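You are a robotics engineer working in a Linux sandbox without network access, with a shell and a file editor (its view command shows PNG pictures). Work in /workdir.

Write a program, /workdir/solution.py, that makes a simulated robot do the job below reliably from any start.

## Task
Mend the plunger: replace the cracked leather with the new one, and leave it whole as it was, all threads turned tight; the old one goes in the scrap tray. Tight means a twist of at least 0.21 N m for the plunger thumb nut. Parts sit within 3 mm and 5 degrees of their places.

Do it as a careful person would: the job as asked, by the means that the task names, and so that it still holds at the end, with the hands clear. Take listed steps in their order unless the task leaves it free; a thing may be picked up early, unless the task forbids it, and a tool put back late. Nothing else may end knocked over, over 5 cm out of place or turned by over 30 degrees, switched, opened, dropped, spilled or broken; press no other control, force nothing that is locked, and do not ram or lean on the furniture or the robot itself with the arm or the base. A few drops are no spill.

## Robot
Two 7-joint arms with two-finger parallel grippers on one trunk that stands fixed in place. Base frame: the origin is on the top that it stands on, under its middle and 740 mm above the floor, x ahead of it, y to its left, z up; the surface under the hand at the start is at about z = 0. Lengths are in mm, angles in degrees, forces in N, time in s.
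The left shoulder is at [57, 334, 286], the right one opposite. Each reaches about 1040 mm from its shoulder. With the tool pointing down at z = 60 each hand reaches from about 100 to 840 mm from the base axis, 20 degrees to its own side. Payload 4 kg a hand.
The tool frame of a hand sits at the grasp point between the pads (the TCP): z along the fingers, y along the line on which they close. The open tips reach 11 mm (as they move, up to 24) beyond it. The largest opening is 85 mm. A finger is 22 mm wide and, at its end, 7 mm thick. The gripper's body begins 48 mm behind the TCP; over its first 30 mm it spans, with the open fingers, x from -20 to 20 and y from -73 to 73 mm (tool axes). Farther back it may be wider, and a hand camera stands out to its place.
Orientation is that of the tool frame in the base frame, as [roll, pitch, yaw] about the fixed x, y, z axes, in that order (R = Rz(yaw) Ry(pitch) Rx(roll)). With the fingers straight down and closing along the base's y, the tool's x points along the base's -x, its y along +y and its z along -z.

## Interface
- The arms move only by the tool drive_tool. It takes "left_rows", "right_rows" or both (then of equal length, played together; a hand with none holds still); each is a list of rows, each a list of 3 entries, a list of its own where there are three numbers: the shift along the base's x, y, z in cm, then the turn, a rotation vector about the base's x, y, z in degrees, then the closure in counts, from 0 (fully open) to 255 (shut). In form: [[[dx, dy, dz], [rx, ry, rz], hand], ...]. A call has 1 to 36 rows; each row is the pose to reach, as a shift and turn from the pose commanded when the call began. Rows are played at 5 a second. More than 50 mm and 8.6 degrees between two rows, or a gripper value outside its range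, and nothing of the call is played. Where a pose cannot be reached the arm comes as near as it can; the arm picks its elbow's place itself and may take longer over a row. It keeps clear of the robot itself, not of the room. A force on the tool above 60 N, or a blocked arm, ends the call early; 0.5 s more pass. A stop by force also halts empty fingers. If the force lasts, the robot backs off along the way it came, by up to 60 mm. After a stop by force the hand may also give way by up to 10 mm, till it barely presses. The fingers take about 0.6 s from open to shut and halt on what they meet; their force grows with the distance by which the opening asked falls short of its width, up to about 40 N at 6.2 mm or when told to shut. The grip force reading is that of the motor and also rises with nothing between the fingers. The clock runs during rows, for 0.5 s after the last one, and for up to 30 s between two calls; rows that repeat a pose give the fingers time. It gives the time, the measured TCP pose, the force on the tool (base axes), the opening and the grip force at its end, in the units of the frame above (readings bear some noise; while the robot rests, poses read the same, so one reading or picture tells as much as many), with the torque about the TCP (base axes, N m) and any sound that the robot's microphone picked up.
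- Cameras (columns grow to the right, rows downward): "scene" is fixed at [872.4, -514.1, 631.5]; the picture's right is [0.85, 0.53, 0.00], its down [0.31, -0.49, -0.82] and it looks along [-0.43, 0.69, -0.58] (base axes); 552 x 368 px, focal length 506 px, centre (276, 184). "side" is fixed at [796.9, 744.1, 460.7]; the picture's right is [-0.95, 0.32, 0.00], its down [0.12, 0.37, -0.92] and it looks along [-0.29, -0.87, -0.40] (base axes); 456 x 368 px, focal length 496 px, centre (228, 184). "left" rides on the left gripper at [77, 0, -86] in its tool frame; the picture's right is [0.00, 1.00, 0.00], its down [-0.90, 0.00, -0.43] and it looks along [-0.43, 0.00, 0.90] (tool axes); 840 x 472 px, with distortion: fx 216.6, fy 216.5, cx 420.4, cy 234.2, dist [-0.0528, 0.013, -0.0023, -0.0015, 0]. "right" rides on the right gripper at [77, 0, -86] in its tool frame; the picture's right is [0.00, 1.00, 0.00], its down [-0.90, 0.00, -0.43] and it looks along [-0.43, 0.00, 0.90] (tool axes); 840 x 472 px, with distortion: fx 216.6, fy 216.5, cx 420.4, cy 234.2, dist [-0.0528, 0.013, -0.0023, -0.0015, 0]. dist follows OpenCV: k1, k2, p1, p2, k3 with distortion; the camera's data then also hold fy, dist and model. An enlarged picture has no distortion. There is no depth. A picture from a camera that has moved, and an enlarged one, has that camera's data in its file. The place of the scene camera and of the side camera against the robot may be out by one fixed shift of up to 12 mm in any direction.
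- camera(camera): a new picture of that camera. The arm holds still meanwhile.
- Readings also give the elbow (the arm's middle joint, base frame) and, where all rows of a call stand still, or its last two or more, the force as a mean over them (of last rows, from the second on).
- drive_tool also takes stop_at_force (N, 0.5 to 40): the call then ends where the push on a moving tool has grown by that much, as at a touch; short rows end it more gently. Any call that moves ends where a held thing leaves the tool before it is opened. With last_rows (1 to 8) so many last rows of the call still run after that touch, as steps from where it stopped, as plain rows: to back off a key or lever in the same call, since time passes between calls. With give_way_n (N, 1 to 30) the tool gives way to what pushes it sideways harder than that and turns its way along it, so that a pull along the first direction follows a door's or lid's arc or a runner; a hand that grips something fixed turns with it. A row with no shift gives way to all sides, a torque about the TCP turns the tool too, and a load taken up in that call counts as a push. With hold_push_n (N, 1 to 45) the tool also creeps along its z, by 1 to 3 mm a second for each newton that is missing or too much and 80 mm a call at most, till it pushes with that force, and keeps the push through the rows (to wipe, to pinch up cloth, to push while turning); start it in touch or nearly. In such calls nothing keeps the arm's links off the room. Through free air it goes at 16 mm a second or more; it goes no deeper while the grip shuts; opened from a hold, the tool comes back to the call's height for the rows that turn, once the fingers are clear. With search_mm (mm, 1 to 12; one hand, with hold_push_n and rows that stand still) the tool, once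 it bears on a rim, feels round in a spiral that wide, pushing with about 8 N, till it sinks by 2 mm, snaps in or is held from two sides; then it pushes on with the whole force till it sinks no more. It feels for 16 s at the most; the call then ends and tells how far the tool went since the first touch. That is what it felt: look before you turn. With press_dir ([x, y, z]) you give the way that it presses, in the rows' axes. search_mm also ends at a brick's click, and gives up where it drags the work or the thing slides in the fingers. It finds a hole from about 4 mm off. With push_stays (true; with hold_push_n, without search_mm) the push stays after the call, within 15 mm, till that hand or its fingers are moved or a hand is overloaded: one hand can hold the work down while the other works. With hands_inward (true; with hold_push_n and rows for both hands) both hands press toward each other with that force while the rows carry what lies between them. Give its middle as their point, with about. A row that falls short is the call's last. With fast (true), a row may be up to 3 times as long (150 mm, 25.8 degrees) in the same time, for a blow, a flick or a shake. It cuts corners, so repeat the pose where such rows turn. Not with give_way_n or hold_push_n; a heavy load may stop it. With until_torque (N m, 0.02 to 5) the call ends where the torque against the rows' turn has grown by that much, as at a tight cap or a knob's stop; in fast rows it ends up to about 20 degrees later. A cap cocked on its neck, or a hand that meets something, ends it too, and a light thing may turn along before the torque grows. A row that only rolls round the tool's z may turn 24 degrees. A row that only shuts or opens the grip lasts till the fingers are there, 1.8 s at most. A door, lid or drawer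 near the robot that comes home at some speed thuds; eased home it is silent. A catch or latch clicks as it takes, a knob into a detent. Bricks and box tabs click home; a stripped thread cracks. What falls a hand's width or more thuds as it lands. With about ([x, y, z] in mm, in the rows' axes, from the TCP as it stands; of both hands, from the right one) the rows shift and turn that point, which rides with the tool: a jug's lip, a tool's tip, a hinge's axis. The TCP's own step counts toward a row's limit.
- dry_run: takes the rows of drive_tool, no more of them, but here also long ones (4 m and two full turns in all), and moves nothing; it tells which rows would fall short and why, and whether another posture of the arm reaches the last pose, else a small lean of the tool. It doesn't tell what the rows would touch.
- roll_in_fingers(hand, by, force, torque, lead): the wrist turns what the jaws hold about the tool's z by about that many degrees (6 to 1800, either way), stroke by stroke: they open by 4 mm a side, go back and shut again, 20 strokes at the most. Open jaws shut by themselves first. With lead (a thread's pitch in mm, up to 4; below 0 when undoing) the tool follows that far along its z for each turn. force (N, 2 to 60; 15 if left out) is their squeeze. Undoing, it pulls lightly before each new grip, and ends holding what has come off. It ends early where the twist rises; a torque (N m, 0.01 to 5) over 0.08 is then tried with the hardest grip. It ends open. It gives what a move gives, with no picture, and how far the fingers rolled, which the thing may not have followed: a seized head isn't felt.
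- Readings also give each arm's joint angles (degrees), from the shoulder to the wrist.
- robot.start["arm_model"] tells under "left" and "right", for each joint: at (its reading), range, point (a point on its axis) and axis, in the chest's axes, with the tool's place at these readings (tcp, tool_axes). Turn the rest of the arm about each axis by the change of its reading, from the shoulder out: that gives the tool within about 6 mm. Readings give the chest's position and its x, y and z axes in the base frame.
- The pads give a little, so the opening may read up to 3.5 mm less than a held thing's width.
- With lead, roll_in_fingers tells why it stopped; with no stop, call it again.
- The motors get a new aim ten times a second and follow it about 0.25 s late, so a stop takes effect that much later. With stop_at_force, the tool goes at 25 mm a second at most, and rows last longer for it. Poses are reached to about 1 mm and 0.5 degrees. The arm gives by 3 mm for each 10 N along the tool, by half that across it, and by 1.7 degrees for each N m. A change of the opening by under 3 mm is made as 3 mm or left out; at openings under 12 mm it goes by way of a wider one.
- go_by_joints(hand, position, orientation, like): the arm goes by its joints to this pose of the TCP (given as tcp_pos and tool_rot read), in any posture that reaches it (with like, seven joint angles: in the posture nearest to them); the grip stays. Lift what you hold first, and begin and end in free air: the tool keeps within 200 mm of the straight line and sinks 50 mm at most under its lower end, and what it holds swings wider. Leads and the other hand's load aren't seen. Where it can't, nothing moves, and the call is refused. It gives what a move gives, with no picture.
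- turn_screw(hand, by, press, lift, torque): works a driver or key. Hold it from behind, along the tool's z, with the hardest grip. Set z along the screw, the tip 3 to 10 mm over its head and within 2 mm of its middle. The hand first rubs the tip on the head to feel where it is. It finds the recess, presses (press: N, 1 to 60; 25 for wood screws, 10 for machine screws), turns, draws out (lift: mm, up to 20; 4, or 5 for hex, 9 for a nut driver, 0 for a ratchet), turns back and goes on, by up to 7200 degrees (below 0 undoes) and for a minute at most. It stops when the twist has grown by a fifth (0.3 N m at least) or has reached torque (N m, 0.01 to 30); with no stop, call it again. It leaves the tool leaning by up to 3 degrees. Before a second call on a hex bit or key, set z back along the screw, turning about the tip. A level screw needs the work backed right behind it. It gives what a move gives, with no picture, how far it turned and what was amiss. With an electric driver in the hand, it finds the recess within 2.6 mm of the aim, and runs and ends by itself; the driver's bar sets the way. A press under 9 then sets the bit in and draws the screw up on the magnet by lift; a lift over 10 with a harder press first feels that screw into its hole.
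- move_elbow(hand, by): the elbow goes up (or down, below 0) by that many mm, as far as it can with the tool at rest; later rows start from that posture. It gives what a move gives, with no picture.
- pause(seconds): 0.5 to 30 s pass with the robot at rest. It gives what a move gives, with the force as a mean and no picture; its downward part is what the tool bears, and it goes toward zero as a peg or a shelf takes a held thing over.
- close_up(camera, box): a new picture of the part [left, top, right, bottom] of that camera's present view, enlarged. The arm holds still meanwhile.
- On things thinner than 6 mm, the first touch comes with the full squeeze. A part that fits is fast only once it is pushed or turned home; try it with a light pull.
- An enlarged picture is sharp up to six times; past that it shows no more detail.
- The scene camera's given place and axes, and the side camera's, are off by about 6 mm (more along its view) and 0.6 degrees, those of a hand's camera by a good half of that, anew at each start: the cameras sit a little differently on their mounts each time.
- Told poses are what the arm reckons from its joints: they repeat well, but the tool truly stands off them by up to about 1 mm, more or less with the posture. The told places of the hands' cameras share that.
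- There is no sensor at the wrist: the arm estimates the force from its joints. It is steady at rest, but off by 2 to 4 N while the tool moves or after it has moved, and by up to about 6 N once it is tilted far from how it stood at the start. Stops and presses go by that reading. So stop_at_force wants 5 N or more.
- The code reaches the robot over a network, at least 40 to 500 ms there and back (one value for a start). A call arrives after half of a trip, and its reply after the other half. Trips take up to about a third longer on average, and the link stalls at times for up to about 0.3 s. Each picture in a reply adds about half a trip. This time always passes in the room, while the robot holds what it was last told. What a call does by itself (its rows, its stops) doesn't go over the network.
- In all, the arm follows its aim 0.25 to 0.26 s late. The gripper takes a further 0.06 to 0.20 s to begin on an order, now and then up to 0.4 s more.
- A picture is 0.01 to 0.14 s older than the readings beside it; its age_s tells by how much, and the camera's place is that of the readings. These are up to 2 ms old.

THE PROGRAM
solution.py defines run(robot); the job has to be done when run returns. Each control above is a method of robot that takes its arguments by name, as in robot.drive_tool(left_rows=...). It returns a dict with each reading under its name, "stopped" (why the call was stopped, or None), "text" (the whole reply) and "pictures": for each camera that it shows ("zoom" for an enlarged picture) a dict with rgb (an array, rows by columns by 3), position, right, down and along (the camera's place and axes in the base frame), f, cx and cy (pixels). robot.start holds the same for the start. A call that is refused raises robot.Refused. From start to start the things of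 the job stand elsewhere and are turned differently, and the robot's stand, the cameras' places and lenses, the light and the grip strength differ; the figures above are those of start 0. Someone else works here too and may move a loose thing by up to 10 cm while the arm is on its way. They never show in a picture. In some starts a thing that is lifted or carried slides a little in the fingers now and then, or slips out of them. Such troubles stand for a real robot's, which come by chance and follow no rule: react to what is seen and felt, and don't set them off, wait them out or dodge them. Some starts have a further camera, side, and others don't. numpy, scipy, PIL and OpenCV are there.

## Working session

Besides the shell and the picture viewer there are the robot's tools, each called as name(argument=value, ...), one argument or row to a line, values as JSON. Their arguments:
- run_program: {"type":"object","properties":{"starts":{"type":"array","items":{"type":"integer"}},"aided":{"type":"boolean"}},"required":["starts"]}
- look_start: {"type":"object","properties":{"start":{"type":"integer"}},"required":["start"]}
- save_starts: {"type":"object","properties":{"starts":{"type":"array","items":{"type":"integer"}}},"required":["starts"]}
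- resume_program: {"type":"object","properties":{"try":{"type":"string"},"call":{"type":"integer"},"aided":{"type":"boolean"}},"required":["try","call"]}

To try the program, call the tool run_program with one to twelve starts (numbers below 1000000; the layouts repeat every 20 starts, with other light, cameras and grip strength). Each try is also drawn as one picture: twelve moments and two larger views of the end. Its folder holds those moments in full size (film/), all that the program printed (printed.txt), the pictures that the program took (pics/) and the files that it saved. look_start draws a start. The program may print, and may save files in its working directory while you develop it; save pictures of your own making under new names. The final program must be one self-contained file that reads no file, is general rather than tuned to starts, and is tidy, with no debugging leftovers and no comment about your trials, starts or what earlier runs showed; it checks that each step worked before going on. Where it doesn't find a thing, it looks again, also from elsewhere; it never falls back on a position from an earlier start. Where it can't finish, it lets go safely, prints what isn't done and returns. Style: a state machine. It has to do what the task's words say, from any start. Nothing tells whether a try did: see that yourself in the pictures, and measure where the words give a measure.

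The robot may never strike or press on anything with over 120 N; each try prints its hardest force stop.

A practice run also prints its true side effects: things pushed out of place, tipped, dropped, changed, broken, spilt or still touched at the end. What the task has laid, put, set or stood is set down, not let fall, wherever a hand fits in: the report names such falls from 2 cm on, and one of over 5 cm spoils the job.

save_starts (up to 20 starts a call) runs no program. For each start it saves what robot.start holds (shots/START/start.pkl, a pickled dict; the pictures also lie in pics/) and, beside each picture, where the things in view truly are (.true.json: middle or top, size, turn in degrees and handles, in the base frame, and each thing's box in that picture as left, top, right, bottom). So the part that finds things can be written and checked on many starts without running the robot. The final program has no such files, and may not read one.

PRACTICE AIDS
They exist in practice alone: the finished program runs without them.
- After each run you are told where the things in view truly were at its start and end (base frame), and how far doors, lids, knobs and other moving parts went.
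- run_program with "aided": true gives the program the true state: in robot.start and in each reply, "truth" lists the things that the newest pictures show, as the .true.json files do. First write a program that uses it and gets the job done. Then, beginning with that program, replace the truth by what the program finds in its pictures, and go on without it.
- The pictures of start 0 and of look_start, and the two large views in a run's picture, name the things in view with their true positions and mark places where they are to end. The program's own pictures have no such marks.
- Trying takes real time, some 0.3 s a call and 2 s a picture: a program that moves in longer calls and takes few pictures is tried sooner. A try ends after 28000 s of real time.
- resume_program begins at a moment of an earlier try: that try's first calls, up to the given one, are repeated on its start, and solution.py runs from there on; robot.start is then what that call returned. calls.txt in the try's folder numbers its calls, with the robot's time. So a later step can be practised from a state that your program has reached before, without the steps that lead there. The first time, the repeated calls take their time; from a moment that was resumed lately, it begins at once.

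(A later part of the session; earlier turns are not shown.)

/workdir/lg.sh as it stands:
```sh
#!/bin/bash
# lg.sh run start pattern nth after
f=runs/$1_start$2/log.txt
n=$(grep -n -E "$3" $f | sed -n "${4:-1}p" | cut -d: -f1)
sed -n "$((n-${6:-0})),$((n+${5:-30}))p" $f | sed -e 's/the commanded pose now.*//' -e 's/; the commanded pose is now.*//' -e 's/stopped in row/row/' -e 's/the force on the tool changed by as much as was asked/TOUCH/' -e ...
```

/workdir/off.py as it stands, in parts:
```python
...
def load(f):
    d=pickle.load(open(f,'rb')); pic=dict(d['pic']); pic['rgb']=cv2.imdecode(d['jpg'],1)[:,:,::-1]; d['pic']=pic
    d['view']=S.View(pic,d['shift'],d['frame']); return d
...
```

View /workdir/tmp/v.png

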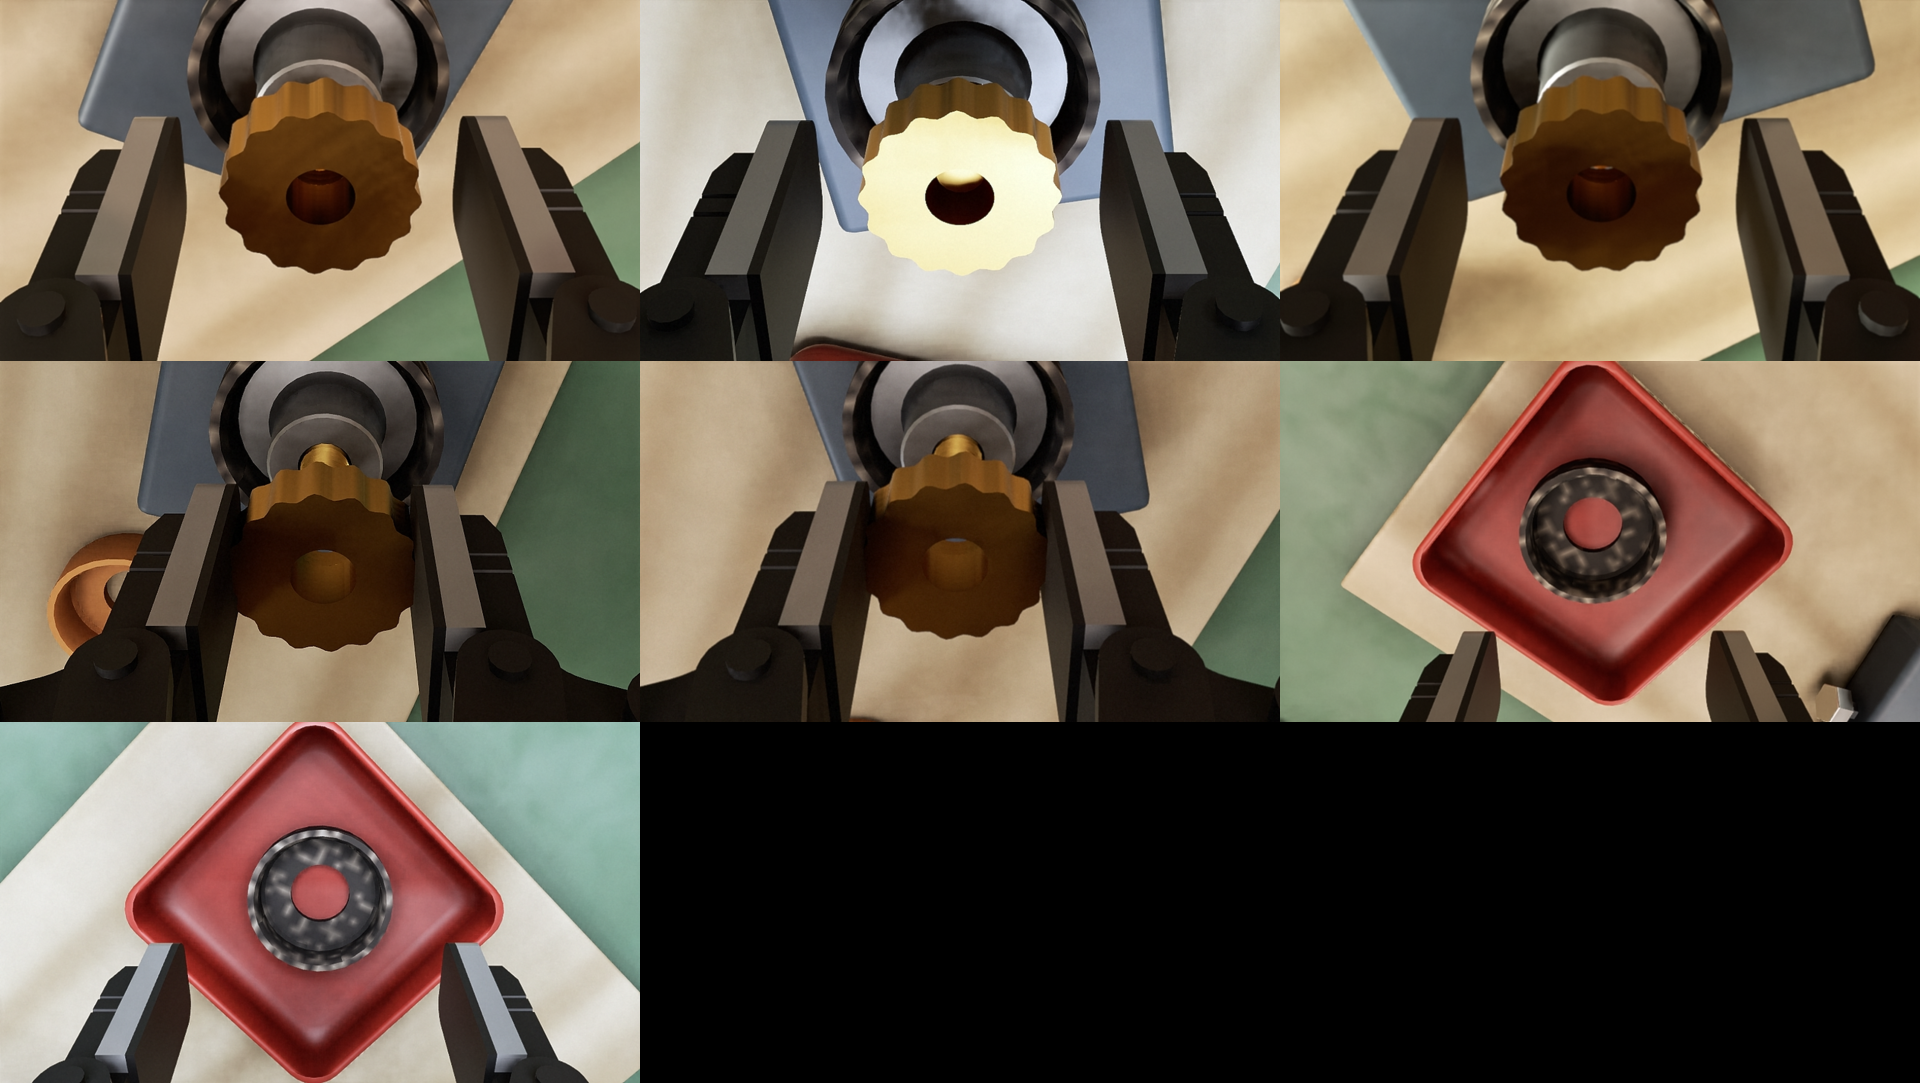

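```bash
cd /workdir; python3 - <<'EOF'
import json,glob
for i in range(20):
    T={}
    for f in glob.glob('shots/%d/**/*.true.json'%i,recursive=True):
        j=json.load(open(f)); j=j if isinstance(j,list) else j.get('things',j)
        for t in j: T[t['name']]=t
    g=lambda n:(T[n]['centre'][:2],T[n].get('yaw')) if n in T else None
    print(i,'stud',g('iron spreader')[0],'board',g('plunger work board'),'tray',g('scrap tray')[0],'new',g('new leather')[0],'leaflet',g('plunger leaflet'),T.get('plunger leaflet',{}).get('size'),T.get('plunger leaflet',{}).get('tilt'))
EOF
W=250 ./lg.sh 019 74 "SETBACK pull" 1 24 8;  W=330 ./lg.sh 019 73 "SETBACK park" 1 26 8
```

```text
0 stud [543.0, 32.0] board ([522.0, 61.0], 92.0) tray [485.0, 225.0] new [517.0, -135.0] leaflet ([234.0, -28.0], 93.0) [420.0, 193.0, 265.0] 0
1 stud [553.0, 38.0] board ([526.0, 68.0], 89.0) tray [498.0, 233.0] new [469.0, -180.0] leaflet ([208.0, 58.0], 94.0) [420.0, 193.0, 265.0] 0
2 stud [447.0, -23.0] board ([474.0, 12.0], 92.0) tray [438.0, 176.0] new [512.0, -166.0] leaflet ([205.0, 34.0], 93.0) [420.0, 193.0, 265.0] 0
3 stud [563.0, -42.0] board ([517.0, 1.0], 88.0) tray [491.0, 167.0] new [519.0, -153.0] leaflet ([265.0, 1.0], 91.0) [420.0, 193.0, 265.0] 0
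4 stud [433.0, 44.0] board ([437.0, 27.0], 93.0) tray [397.0, 190.0] new [468.0, -190.0] leaflet ([186.0, -6.0], 92.0) [420.0, 193.0, 265.0] 0
5 stud [511.0, -19.0] board ([518.0, -4.0], 90.0) tray [487.0, 160.0] new [534.0, -212.0] leaflet ([236.0, 10.0], 103.0) [420.0, 193.0, 265.0] 0
6 stud [507.0, -5.0] board ([501.0, 20.0], 91.0) tray [469.0, 184.0] new [504.0, -219.0] leaflet ([203.0, 23.0], 94.0) [420.0, 193.0, 265.0] 0
7 stud [508.0, 39.0] board ([514.0, 57.0], 91.0) tray [482.0, 222.0] new [469.0, -127.0] leaflet ([211.0, 29.0], 104.0) [420.0, 193.0, 265.0] 0
8 stud [469.0, -44.0] board ([516.0, -12.0], 88.0) tray [493.0, 154.0] new [466.0, -192.0] leaflet ([190.0, 18.0], 81.0) [420.0, 193.0, 265.0] 0
9 stud [536.0, 32.0] board ([529.0, 69.0], 100.0) tray [471.0, 227.0] new [557.0, -164.0] leaflet ([212.0, 13.0], 96.0) [420.0, 193.0, 265.0] 0
10 stud [443.0, 5.0] board ([459.0, 5.0], 53.0) tray [535.0, 154.0] new [380.0, -143.0] leaflet ([224.0, 172.0], 40.0) [420.0, 193.0, 265.0] 0
11 stud [557.0, 67.0] board ([528.0, 54.0], 94.0) tray [487.0, 216.0] new [477.0, -145.0] leaflet ([270.0, -42.0], 93.0) [420.0, 193.0, 265.0] 0
12 stud [559.0, -105.0] board ([522.0, 5.0], 81.0) tray [411.0, -8.0] new [386.0, -193.0] leaflet ([196.0, 22.0], 88.0) [420.0, 193.0, 265.0] 0
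13 stud [585.0, 93.0] board ([528.0, 75.0], 88.0) tray [455.0, 82.0] new [472.0, -134.0] leaflet ([241.0, 19.0], 93.0) [420.0, 193.0, 265.0] 0
 381.1     #120 driv l [583.7,11.9,300.3] [180,0,100] F [0.4,0.7,-0.7] Tz 0.07 o 75.2 g 0.0 j [29,45,-6,39,4,95,-133]  
 383.4     #121 driv l [600.3,-75.8,180] [180,50,100] F [-2,1.5,2.2] Tz 0.07 o 75.2 g 0.1 j [-4,52,-41,86,-26,25,-94]  
 385.4     #122 driv l [604.9,-105.9,120.3] [180,50,100] F [-1.3,1.7,1.1] Tz -0.06 o 75.2 g 0.0 j [0,59,-41,84,-27,19,-91]  
 389.1     #123 driv l [614.7,-158,74.4] [180,50,100] F [-2.8,1,0.2] Tz 0.15 o 75.2 g 0.0 j [6,66,-39,77,-27,17,-91]  
 390.7     #124 driv l [614.3,-159.2,74.6] [180,50,100] F [-3,1.2,-0.3] Tz 0.13 o 62.5 g 0.1 j [6,66,-39,77,-27,17,-91]  
 392.2     #125 driv l [614.4,-159.1,74.5] [180,50,100] F [-2.9,1.1,-0.4] Tz 0.13 o 55.3 g 0.1 j [6,66,-39,77,-27,17,-91]  
 393.8     #126 driv l [614.1,-159.1,74.7] [180,50,100] F [-3,1.3,-0.1] Tz 0.07 o 50.8 g 29.1 j [6,66,-39,77,-27,17,-91]  
 395.6     #127 driv r [616.5,-172.5,118.2] [180,20,-80] F [-2.5,0.6,0.4] Tz -0.16 o 9.2 g 33.2 j [10,47,9,74,-30,65,-69] row 7 (right hand): the held thing left the tool
 395.6   SETBACK pull_spreader row 7 (right hand): the held thing left the tool
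 395.6 STATE recover call 127 ['cracked leather','spreader'] None
 397.4     #128 driv l [614.2,-159.1,74.8] [180,50,100] F [-2.8,1.2,-0.3] Tz 0.1 o 74.9 g 0.1 j [6,66,-39,77,-27,17,-91]  
 399.5     #129 driv l [604.1,-98.5,126.6] [180,50,100] F [-0.7,1.5,1.2] Tz -0.29 o 74.9 g 0.1 j [-1,58,-41,85,-28,20,-90]  
 401.9     #130 driv l [586.3,-0,300] [-180,0,100] F [0.7,0.8,0.7] Tz 0.09 o 74.9 g 0.1 j [31,47,0,35,0,96,-132]  
 403.4     #131 driv l [535,32.4,380.5] [180,0,100] F [0.2,1,0.1] Tz 0.03 o 74.9 g 0.1 j [30,37,-2,40,1,102,-132]  
 410.8     #132 go_b l [400,379.7,379.8] [-180,0,8] F [0.7,-0.3,0] Tz 0.1 o 74.9 g 0.0 j [-48,7,-46,87,5,87,-5]  
 412.6     #133 driv r [616.4,-172.5,118.1] [180,20,-80] F [-2.1,0.4,0.4] Tz -0.23 o 40.0 g 0.1 j [10,47,9,74,-30,64,-69]  
 413.8     #134 driv r [616.1,-173.2,137.2] [180,20,-80] F [-1.3,0.9,1.4] Tz -0.13 o 40.0 g 0.1 j [10,45,10,73,-29,67,-70]  
 417.9     #135 driv r [616.5,-168.8,137.5] [180,0,16] F [-1.5,1.8,-1.3] Tz 0.08 o 40.0 g 0.0 j [14,44,-2,71,2,64,-1]  
 417.9   stack ['cracked leather','spreader'] [616.4,-169.2,58] ['2:0.62/1.00','1:0.57/0.56','0:0.27/0.11'] shift [3.8,2.2,-7]
 417.9 STATE pull_spreader call 136 ['cracked leather','spreader'] None
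 417.9   stack ['cracked leather','spreader'] [616.4,-169.1,58] ['2:0.62/0.99','1:0.57/0.55','0:0.29/0.11'] shift [3.8,2.2,-7]
 423.4     #138 driv r [617,-172.9,147.4] [180,20,-80] F [-3.1,0.8,0.3] Tz -0.07 o 37.3 g 0.0 j [10,45,10,72,-29,68,-70]  
 424.7     #139 driv r [616.9,-172.5,147.3] [180,20,-80] F [-3,0.4,0.4] Tz -0.06 o 37.3 g 0.0 j [10,45,10,72,-29,68,-70]  
 426.2     #140 driv r [617.1,-172.4,131.8] [180,20,-80] F [0,0.7,1] Tz -0.05 o 37.3 g 0.1 j [10,46,9,73,-29,66,-70]  
 428.8     #141 driv r [617.2,-172,102] [180,20,-80] F [-2.7,1.7,2.8] Tz -0.13 o 37.3 g 0.1 j [10,48,9,74,-30,62,-68]  
 430.5     #142 driv r [617.3,-171.9,102.2] [180,20,-80] F [-2.9,0.1,2.4] Tz -0.18 o 22.3 g 32.8 j [10,48,9,74,-30,62,-68]  
 434.4     #143 driv l [584,12.2,299.8] [180,0,100] F [0.3,-0.4,0.4] Tz 0.08 o 74.9 g 0.0 j [28,45,-8,39,6,95,-133]  
 436.8     #144 driv l [600.6,-76,181] [180,50,100] F [-1.6,1.1,1.3] Tz 0.03 o 74.9 g 0.0 j [-4,52,-43,86,-24,25,-97]  
 438.7     #145 driv l [605.1,-105.8,119.8] [180,50,100] F [-2.1,1,-0.4] Tz 0.13 o 74.9 g 0.0 j [0,60,-42,84,-24,19,-94]  
 442.4     #146 driv l [614.4,-158.5,75.1] [180,50,100] F [-0.4,1.5,0] Tz -0.13 o 74.9 g 0.2 j [6,66,-41,77,-22,16,-96]  
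 443.9     #147 driv l [614.5,-158.5,75.1] [180,50,100] F [-0.4,1.5,0.1] Tz -0.12 o 61.9 g 0.1 j [6,66,-41,77,-22,16,-96]  
 445.5     #148 driv l [614.5,-158.5,75.1] [180,50,100] F [-0.4,1.5,0] Tz -0.14 o 54.7 g 0.1 j [6,66,-41,77,-22,16,-96]  
 447.3     #149 driv l [614.3,-158.1,75.3] [180,50,100] F [-0.8,1.4,0.7] Tz -0.22 o 50.8 g 28.8 j [6,66,-41,77,-22,16,-96]  
 342.8     #83 driv r [553.6,-76.6,380.1] [-180,0,-100] F [2.3,-1.8,-0.7] Tz -0.01 o 75.1 g 0.1 j [23,36,-8,42,4,101,-129]  
 349.8     #84 go_b r [400.1,-380.3,380.1] [-180,0,-8] F [1.5,-1,-1.1] Tz 0.03 o 75.1 g 0.0 j [-48,7,-45,87,5,87,-4]  
 349.8   v085 find spreader [10.6,0.3,40.2] axis [-0.34,0,-0.94] e0.77 c0.87 err [0,-0.9,-1] 0
 349.8   hold [10.6,0.3,40.2] [-0.34,0,-0.94] e0.76
 349.8 STATE park call 85 ['cracked leather'] spreader
 351.1     #86 driv l [584.2,96,152.1] [180,20,80] F [0.4,-0.7,-3.3] Tz -0.08 o 23.7 g 31.9 j [17,42,8,77,-29,63,-77]  
 355.6     #87 driv l [577.7,8,152] [-175,-5,-47] F [0.9,0.8,-1.8] Tz 0.07 o 23.7 g 32.1 j [28,44,-9,70,12,60,6]  
 358.2     #88 driv l [574.8,-36.9,152.5] [-172,14,-112] F [0.6,1.7,-2.5] Tz 0.09 o 0.0 g 24.8 j [35,51,-17,60,31,71,55] row 11 (left hand): the held thing left the tool
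 358.2   SETBACK park row 11 (left hand): the held thing left the tool
 358.2 STATE recover call 88 ['cracked leather'] spreader
 359.8     #89 driv l [574.8,-36.8,152.4] [-172,14,-112] F [0.4,1.7,-2.4] Tz 0.09 o 40.0 g 0.1 j [35,51,-17,60,31,71,55]  
 363.4     #90 driv l [584.4,92.5,137.7] [180,-0,-25] F [0.7,-0.7,-2] Tz -0.05 o 40.0 g 0.0 j [21,44,-5,72,4,63,-2]  
 363.4   stack ['cracked leather'] [584.1,92.5,58] ['1:0.75/0.93','2:0.61/0.77','0:0.26/0.22'] shift [-0.7,2.2,-3.7]
 363.4 STATE lift_leather call 91 ['cracked leather'] None
 363.4   stack ['cracked leather'] [584.2,92.5,58] ['1:0.75/0.91','2:0.61/0.76','0:0.22/0.30'] shift [-0.7,2.2,-3.7]
 365.1     #93 driv l [584.6,92.3,133] [180,0,-25] F [0.9,-1.2,-0.4] Tz -0.02 o 72.8 g 0.0 j [21,44,-5,72,4,63,-2]  
 366.3     #94 driv l [583.6,92.6,112.8] [180,0,-25] F [1.7,-0.8,-1.2] Tz 0.06 o 72.8 g 0.2 j [21,46,-5,73,4,60,-2]  
 367.3     #95 driv l [583.8,92.5,113.1] [180,-0,-25] F [1.6,-0.7,-1] Tz 0.05 o 72.8 g 0.2 j [21,46,-5,73,4,60,-2]  
 368.2     #96 driv l [584,92.9,113.1] [-180,0,-24] F [1,-1.1,-2.4] Tz 0.05 o 72.8 g 0.0 j [21,46,-5,73,4,60,-3]  
 369.2     #97 driv l [584,92.8,113.3] [-180,0,-24] F [0.9,-1,-2.3] Tz 0.05 o 72.8 g 0.1 j [21,46,-5,73,4,60,-3]  
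 371.6     #98 driv l [584.4,92.4,82.3] [-180,0,-24] F [2.3,-0.9,-0.9] Tz 0.01 o 72.8 g 0.1 j [21,48,-5,74,4,56,-3]  
 373.1     #99 driv l [584.7,92.5,83.1] [-180,0,-24] F [1.8,-1,-0.8] Tz -0.01 o 47.6 g 13.9 j [21,48,-5,74,4,56,-3]  
 376.5     #100 driv l [584.4,92.3,131.2] [-180,0,-24] F [1.6,-0.1,-2.7] Tz -0.12 o 47.6 g 13.8 j [21,45,-5,72,4,63,-2]  
 376.5   v101 find cracked leather [-4,0.9,30.5] axis [0.03,-0,-1] e0.49 c0.71 err [-3.4,0.1,-5.9] 0
 376.5   hold [-3.9,0.9,30.9] [0,-0,-1] e0.44
 376.5 STATE scrap call 101 [] cracked leather
 377.8     #102 driv l [584.3,93,141.8] [-180,0,-25] F [0,-1.7,-0.6] Tz -0.05 o 47.6 g 13.7 j [21,44,-5,71,4,64,-2]  
 380.0     #103 driv l [428.9,133.4,141.7] [180,-0,-63] F [0.8,-1.4,-1.8] Tz -0.15 o 47.6 g 14.3 j [15,27,-17,105,10,48,25]  
 380.0   v104 find scrap tray [454.3,81.2,9.3] axis [0,-0,1] e0.96 c1.00 err [0.3,-0.8,-0] 0
 381.2     #105 driv l [427.2,135.8,142.2] [180,-0,-63] F [1.4,-1,-1.9] Tz -0.05 o 47.6 g 13.6 j [15,27,-17,106,10,47,25]  
 381.2   v106 find scrap tray [454,81.4,9.3] axis [0,-0,1] e0.94 c1.00 err [0,-0.6,-0.1] 0
 382.9     #107 driv l [457.1,78.1,141.5] [-180,0,-63] F [1.2,0.1,-0.5] Tz 0.07 o 47.6 g 14.3 j [21,33,-16,95,11,52,20]  
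 384.2     #108 driv l [456.5,77.8,78.6] [-180,0,-63] F [1,-0.5,0.1] Tz -0.04 o 47.6 g 14.2 j [23,38,-14,99,13,43,18]  
 384.2   v109 find cracked leather [-10.2,0.1,35.1] axis [0.04,0,-1] e0.50 c1.00 err [-4,7.6,-10.1] 0
 384.2   hold [-9.9,0.1,34.6] [0,0,-1] e0.47Traceback (most recent call last):
  File "<stdin>", line 8, in <module>
TypeError: 'NoneType' object is not subscriptable
```

View /workdir/runs/019_start74/film.png

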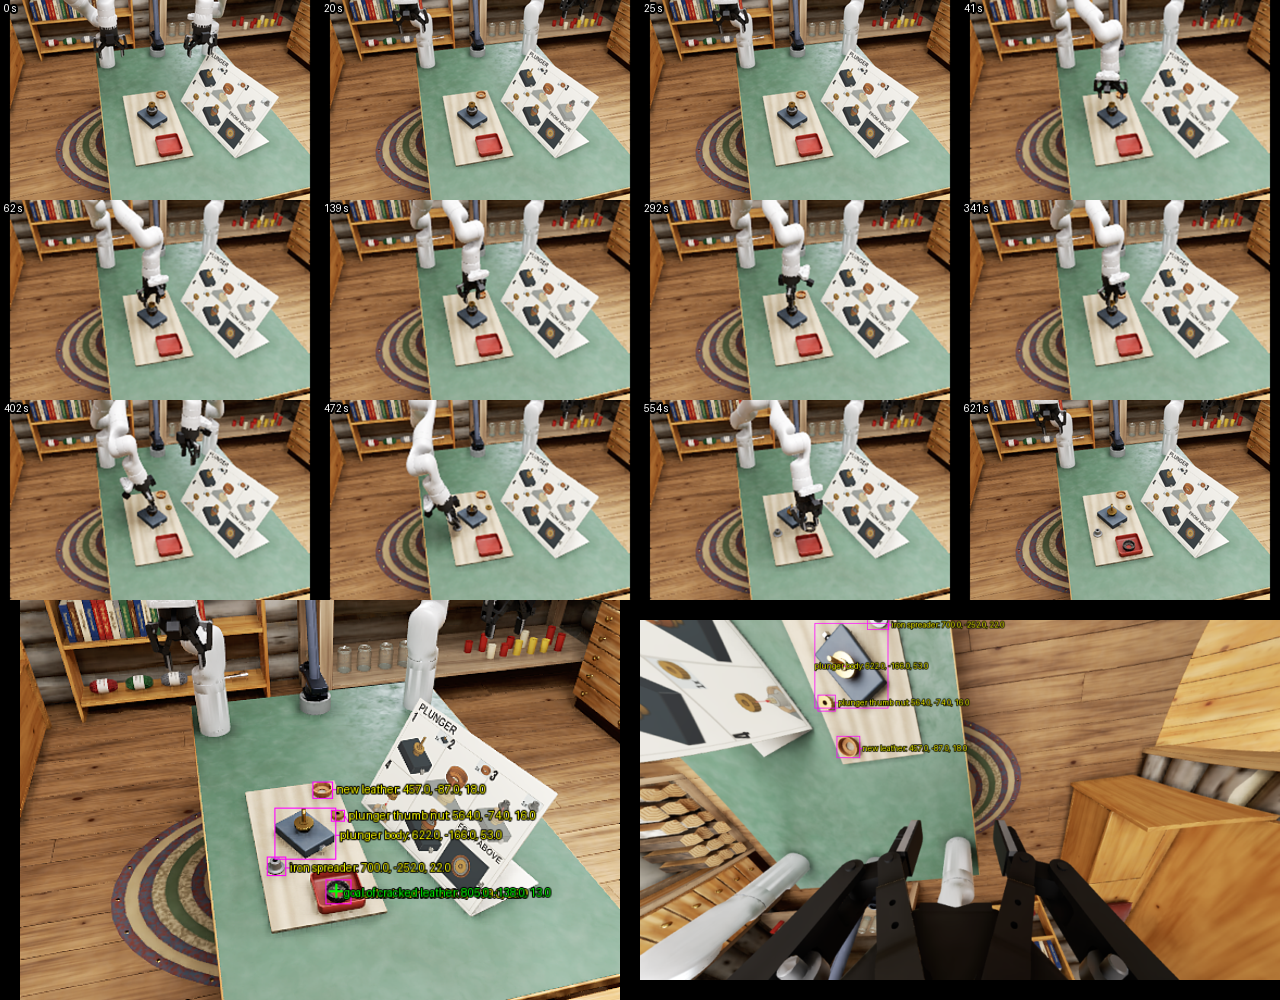

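```bash
cd /workdir; W=205 ./lg.sh 019 69 "STATE fit call .* spreader" 1 125 | sed -e 's/ j \[[^]]*\]//' | cut -c1-190
```

```text
 593.1 STATE fit call 245 ['new leather'] spreader
 593.1   v246 find spreader [-0,0.2,38.2] axis [-0,-0,-1] e0.74 c0.86 err [-0.9,-0.3,-0.5] 0
 593.1   hold [-0,0.1,38.2] [-0,-0,-1] e0.73
 595.6     #247 driv r [630,-79.2,148.8] [-180,-0,24] F [0.9,1,-1] Tz 0.06 o 22.4 g 34.9  
 597.9     #248 driv r [495.3,0.7,149.5] [-180,0,37] F [0.8,0.8,-1.5] Tz 0.1 o 22.4 g 35.5  
 597.9   see True [534.9,30.8,58] ['1:0.85/1.00']
 599.8     #250 driv r [534.8,30.2,140.7] [-180,0,37] F [1.2,1.7,0] Tz 0.23 o 22.4 g 35.1  
 600.9     #251 driv r [534.8,30.6,141.3] [-180,0,37] F [1.4,1.6,-0.3] Tz 0.16 o 22.4 g 34.8  
 600.9   v252 find spreader [-0.3,0.4,38.1] axis [0,-0.01,-1] e0.72 c0.89 err [-1.3,-0.8,0.2] 0
 600.9   hold [-0.3,0.3,38] [-0,-0,-1] e0.73
 605.2     #253 driv r [535.3,31.8,99.2] [180,-0,38] F [-0.1,-0.7,6.7] Tz 0.18 o 22.4 g 35.0  
 607.1     #254 driv r [535.2,31.8,99.2] [180,0,38] F [0.7,0.4,0.6] Tz 0.23 o 37.6 g 0.0  
 608.3     #255 driv r [535.4,31.4,131.7] [180,-0,38] F [0.1,-0.6,-1.2] Tz 0.01 o 37.6 g 0.1  
 609.4     #256 driv r [535.1,30.7,136.4] [180,0,37] F [-0.4,-0.6,-0.9] Tz -0.16 o 37.6 g 0.1  
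 609.4   stack ['new leather','spreader'] [535,31.1,58] ['2:0.84/0.99','1:0.63/0.49','0:0.27/0.39'] shift [-3.4,-1.9,5.2]
 609.4 STATE fetch call 257 ['new leather','spreader'] None
 611.5     #258 driv r [456.5,-57,133] [-180,0,35] F [-1.2,1.6,-1.7] Tz 0.03 o 55.5 g 0.1  
 612.7     #259 driv r [456.2,-56,85] [-180,0,35] F [2.3,0.6,0.2] Tz 0.23 o 55.5 g 0.1  
 612.7   v260 find thumb nut [456.9,-56.7,8.6] axis [-0.01,0.01,1] e0.65 c1.00 err [-0.2,-0.7,-0.4] 0
 614.5     #261 driv r [457.3,-56.6,85] [180,-0,35] F [1.9,0.2,0.1] Tz 0.14 o 55.5 g 0.1  
 614.5   v262 find thumb nut [457.1,-56.5,8.6] axis [-0.01,0,1] e0.64 c1.00 err [-0,-0.5,-0.4] 0
 616.5     #263 driv r [456.8,-56.2,64.7] [180,0,35] F [1.4,-0.1,1.1] Tz 0.19 o 55.5 g 0.1  
 617.5     #264 driv r [456.9,-56.3,64.9] [180,-0,35] F [1.4,-0.2,1] Tz 0.18 o 55.5 g 0.0  
 619.9     #265 driv r [457.5,-56.3,35.5] [180,0,35] F [0.9,0.3,-0.4] Tz 0.19 o 55.5 g 0.1  
 621.6     #266 driv r [457.4,-57.2,35.7] [180,-0,35] F [0.8,0.3,-0.3] Tz 0.15 o 31.2 g 34.6  
 622.8     #267 driv r [456.6,-56.5,50.4] [180,-0,35] F [1.6,0.7,-1.4] Tz -0.04 o 31.2 g 34.7  
 622.8   v268 find thumb nut [-1,0,27.2] axis [-0,-0,-1] e0.58 c1.00 err [-1.2,-1.1,-0.8] 0
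 622.8   hold [-1,-0,27.2] [0,-0,-1] e0.56
 622.8 STATE fit call 268 ['new leather','spreader'] thumb nut
 622.8   v269 find thumb nut [-1.1,0.1,27.4] axis [0,-0.01,-1] e0.58 c1.00 err [-1.2,-1.2,-1] 0
 622.8   hold [-1.1,0,27.3] [0,-0,-1] e0.56
 625.3     #270 driv r [457,-56.6,138.2] [180,-0,35] F [0.9,-0.9,0] Tz 0.09 o 31.2 g 34.4  
 626.7     #271 driv r [495.9,1.5,138.4] [180,0,37] F [0.3,0.7,-1] Tz 0.1 o 31.2 g 34.8  
 626.7   see True [535,31.2,58] ['2:0.71/0.94']
 628.7     #273 driv r [535.5,32,130.1] [180,0,37] F [0.3,1.6,-0.9] Tz 0.09 o 31.2 g 35.0  
 628.7   v274 find thumb nut [-1.2,0.2,27.1] axis [0,-0,-1] e0.56 c1.00 err [-1.3,-0.9,-1] 0
 628.7   hold [-1.3,0.2,27.3] [0,-0,-1] e0.54
 631.3     #275 driv r [535.1,32.2,123] [-180,0,37] F [0.8,1.6,2] Tz 0.32 o 31.2 g 34.9 row 8 (right hand): TOUCH; 
 631.3 STATE screw_down call 275 ['new leather','spreader','thumb nut'] None
 694.8     #276 roll r [535.6,31.8,119.6] [180,1,-143] F [-1.2,-0.9,-0.2] Tz 0.09 o 47.1 g 0.0  ['fingers rolled: 900.0','strokes: 6']
 694.8   v277 find thumb nut [535.4,31,91.9] axis [0,-0,1] e0.63 c1.00 err [-0.6,-1,-1.1] 0
 696.1     #278 driv r [534.3,31.6,118.7] [-180,0,-143] F [-1.3,-0.5,-0.2] Tz 0.13 o 47.1 g 0.1  
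 697.2     #279 driv r [534.4,31.5,118.7] [-180,0,-143] F [-1.2,-0.5,-0.2] Tz 0.14 o 47.1 g 0.0  
 698.2     #280 driv r [535.5,30.8,118.7] [-180,0,-143] F [-1.9,0.3,-0.5] Tz 0.17 o 47.1 g 0.1  
 699.2     #281 driv r [534.7,31.3,118.6] [180,-0,-143] F [-1,-0.3,-1.1] Tz 0.19 o 47.1 g 0.2  
 758.9     #282 roll r [535.7,31.8,116.2] [180,0,-144] F [-1.9,0.5,-0.8] Tz 0.08 o 47.1 g 0.1  ['fingers rolled: 720.0','strokes: 5']
 758.9   v283 find thumb nut [535.8,30.9,88.8] axis [0,-0,1] e0.59 c1.00 err [-0.2,-1.1,-1.2] 0
 760.2     #284 driv r [534.4,30.5,115.3] [180,-0,-144] F [-1,-0.8,-0.5] Tz 0.1 o 47.1 g 0.2  
 761.3     #285 driv r [534.8,31,115.5] [180,-0,-144] F [-1,-0.8,-1] Tz 0.1 o 47.1 g 0.0  
 825.2     #286 roll r [535.9,32.1,113.6] [180,1,4] F [0,0.6,0] Tz 0.15 o 46.7 g 0.0 the twist at the wrist rose to the torque asked for ['fingers rolled: 553.0','strokes: 6']
 825.2   v287 find thumb nut [534.8,31.3,87] axis [-0,-0,1] e0.54 c1.00 err [-1.2,-0.7,0] 0
 826.6     #288 driv r [534.6,31.2,113.4] [180,0,4] F [-0.1,1.5,-0.3] Tz 0.02 o 46.7 g 0.1  
 827.6     #289 driv r [534.7,31.3,113.5] [180,0,4] F [-0.1,1.6,-0.3] Tz 0.03 o 46.7 g 0.0  
 830.2     #290 driv r [535.3,31.3,113.5] [-180,0,68] F [-0.4,0.5,-1.1] Tz 0.2 o 46.7 g 0.0  
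 830.2   v291 find thumb nut [534.4,30.8,87] axis [-0,-0,1] e0.53 c1.00 err [-1.6,-1.2,-0] 0
 831.6     #292 driv r [535.3,31.4,113.7] [-180,0,67] F [-0.5,0.4,-1.1] Tz 0.19 o 46.7 g 0.0  
 832.6     #293 driv r [535.3,31.3,113.7] [-180,0,67] F [-0.4,0.4,-1.1] Tz 0.2 o 46.7 g 0.0  
 834.0     #294 driv r [535.3,31.4,113.7] [-180,0,67] F [-0.7,0.3,-1.1] Tz 0.17 o 30.4 g 34.7  
 835.1     #295 driv r [535.2,31.4,113.7] [180,0,61] F [-1.1,0.3,-0.8] Tz 0.52 o 30.4 g 34.9  
 836.5     #296 driv r [535.2,31.3,113.7] [180,0,60] F [-0.8,0.3,-0.3] Tz 0.19 o 39.5 g 0.1  
 837.9     #297 driv r [535.2,31.4,113.7] [180,0,60] F [-1,0.3,-0.2] Tz 0.21 o 50.9 g 0.0  
 839.2     #298 driv r [535.1,30.8,134.2] [180,0,60] F [-0.1,-0.9,-0.6] Tz 0.03 o 50.9 g 0.0  
 839.2 STATE inspect call 298 ['new leather','spreader','thumb nut'] None
 840.8     #299 driv r [534.5,30.9,138.5] [-180,-0,38] F [1.5,1.6,-0.5] Tz 0.19 o 50.9 g 0.2  
 840.8   stack ['new leather','spreader','thumb nut'] [535.2,31.1,58] ['3:0.71/0.99','3:0.68/1.00','3:0.65/0.99','3:0.62/0.97','3:0.60/0.97','3:0.59/0.93'] shift [-3.4,-1.9,5.2]
 844.4     #301 driv r [469.6,224.8,133.8] [-180,0,53] F [0.8,0.3,0.5] Tz 0.14 o 50.9 g 0.1  
 845.4     #302 driv r [470.6,225.8,118.1] [-180,0,53] F [-0.6,0.6,0.4] Tz 0.18 o 50.9 g 0.0  
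 845.4   v303 find cracked leather [471.5,226.3,13.2] axis [-0.01,0,1] e0.88 c0.47 err [-0.6,-0.7,-0.4] 0
 848.2     #304 driv r [393,121.1,380] [-180,0,53] F [0.9,-0.9,-0.5] Tz 0.05 o 50.9 g 0.1  
 853.3     #305 go_b r [399.8,-380.2,380.1] [180,0,-8] F [0.7,1.2,0.7] Tz 0.23 o 50.9 g 0.0  
 853.3 END {'plunger body': ([533,38,53],0,113.0),'new leather': ([536,32,66],0,-84.0),'iron spreader': ([536,32,74],0,150.0),'plunger thumb nut': ([536,32,94],0,46.0),'cracked leather': ([4
```

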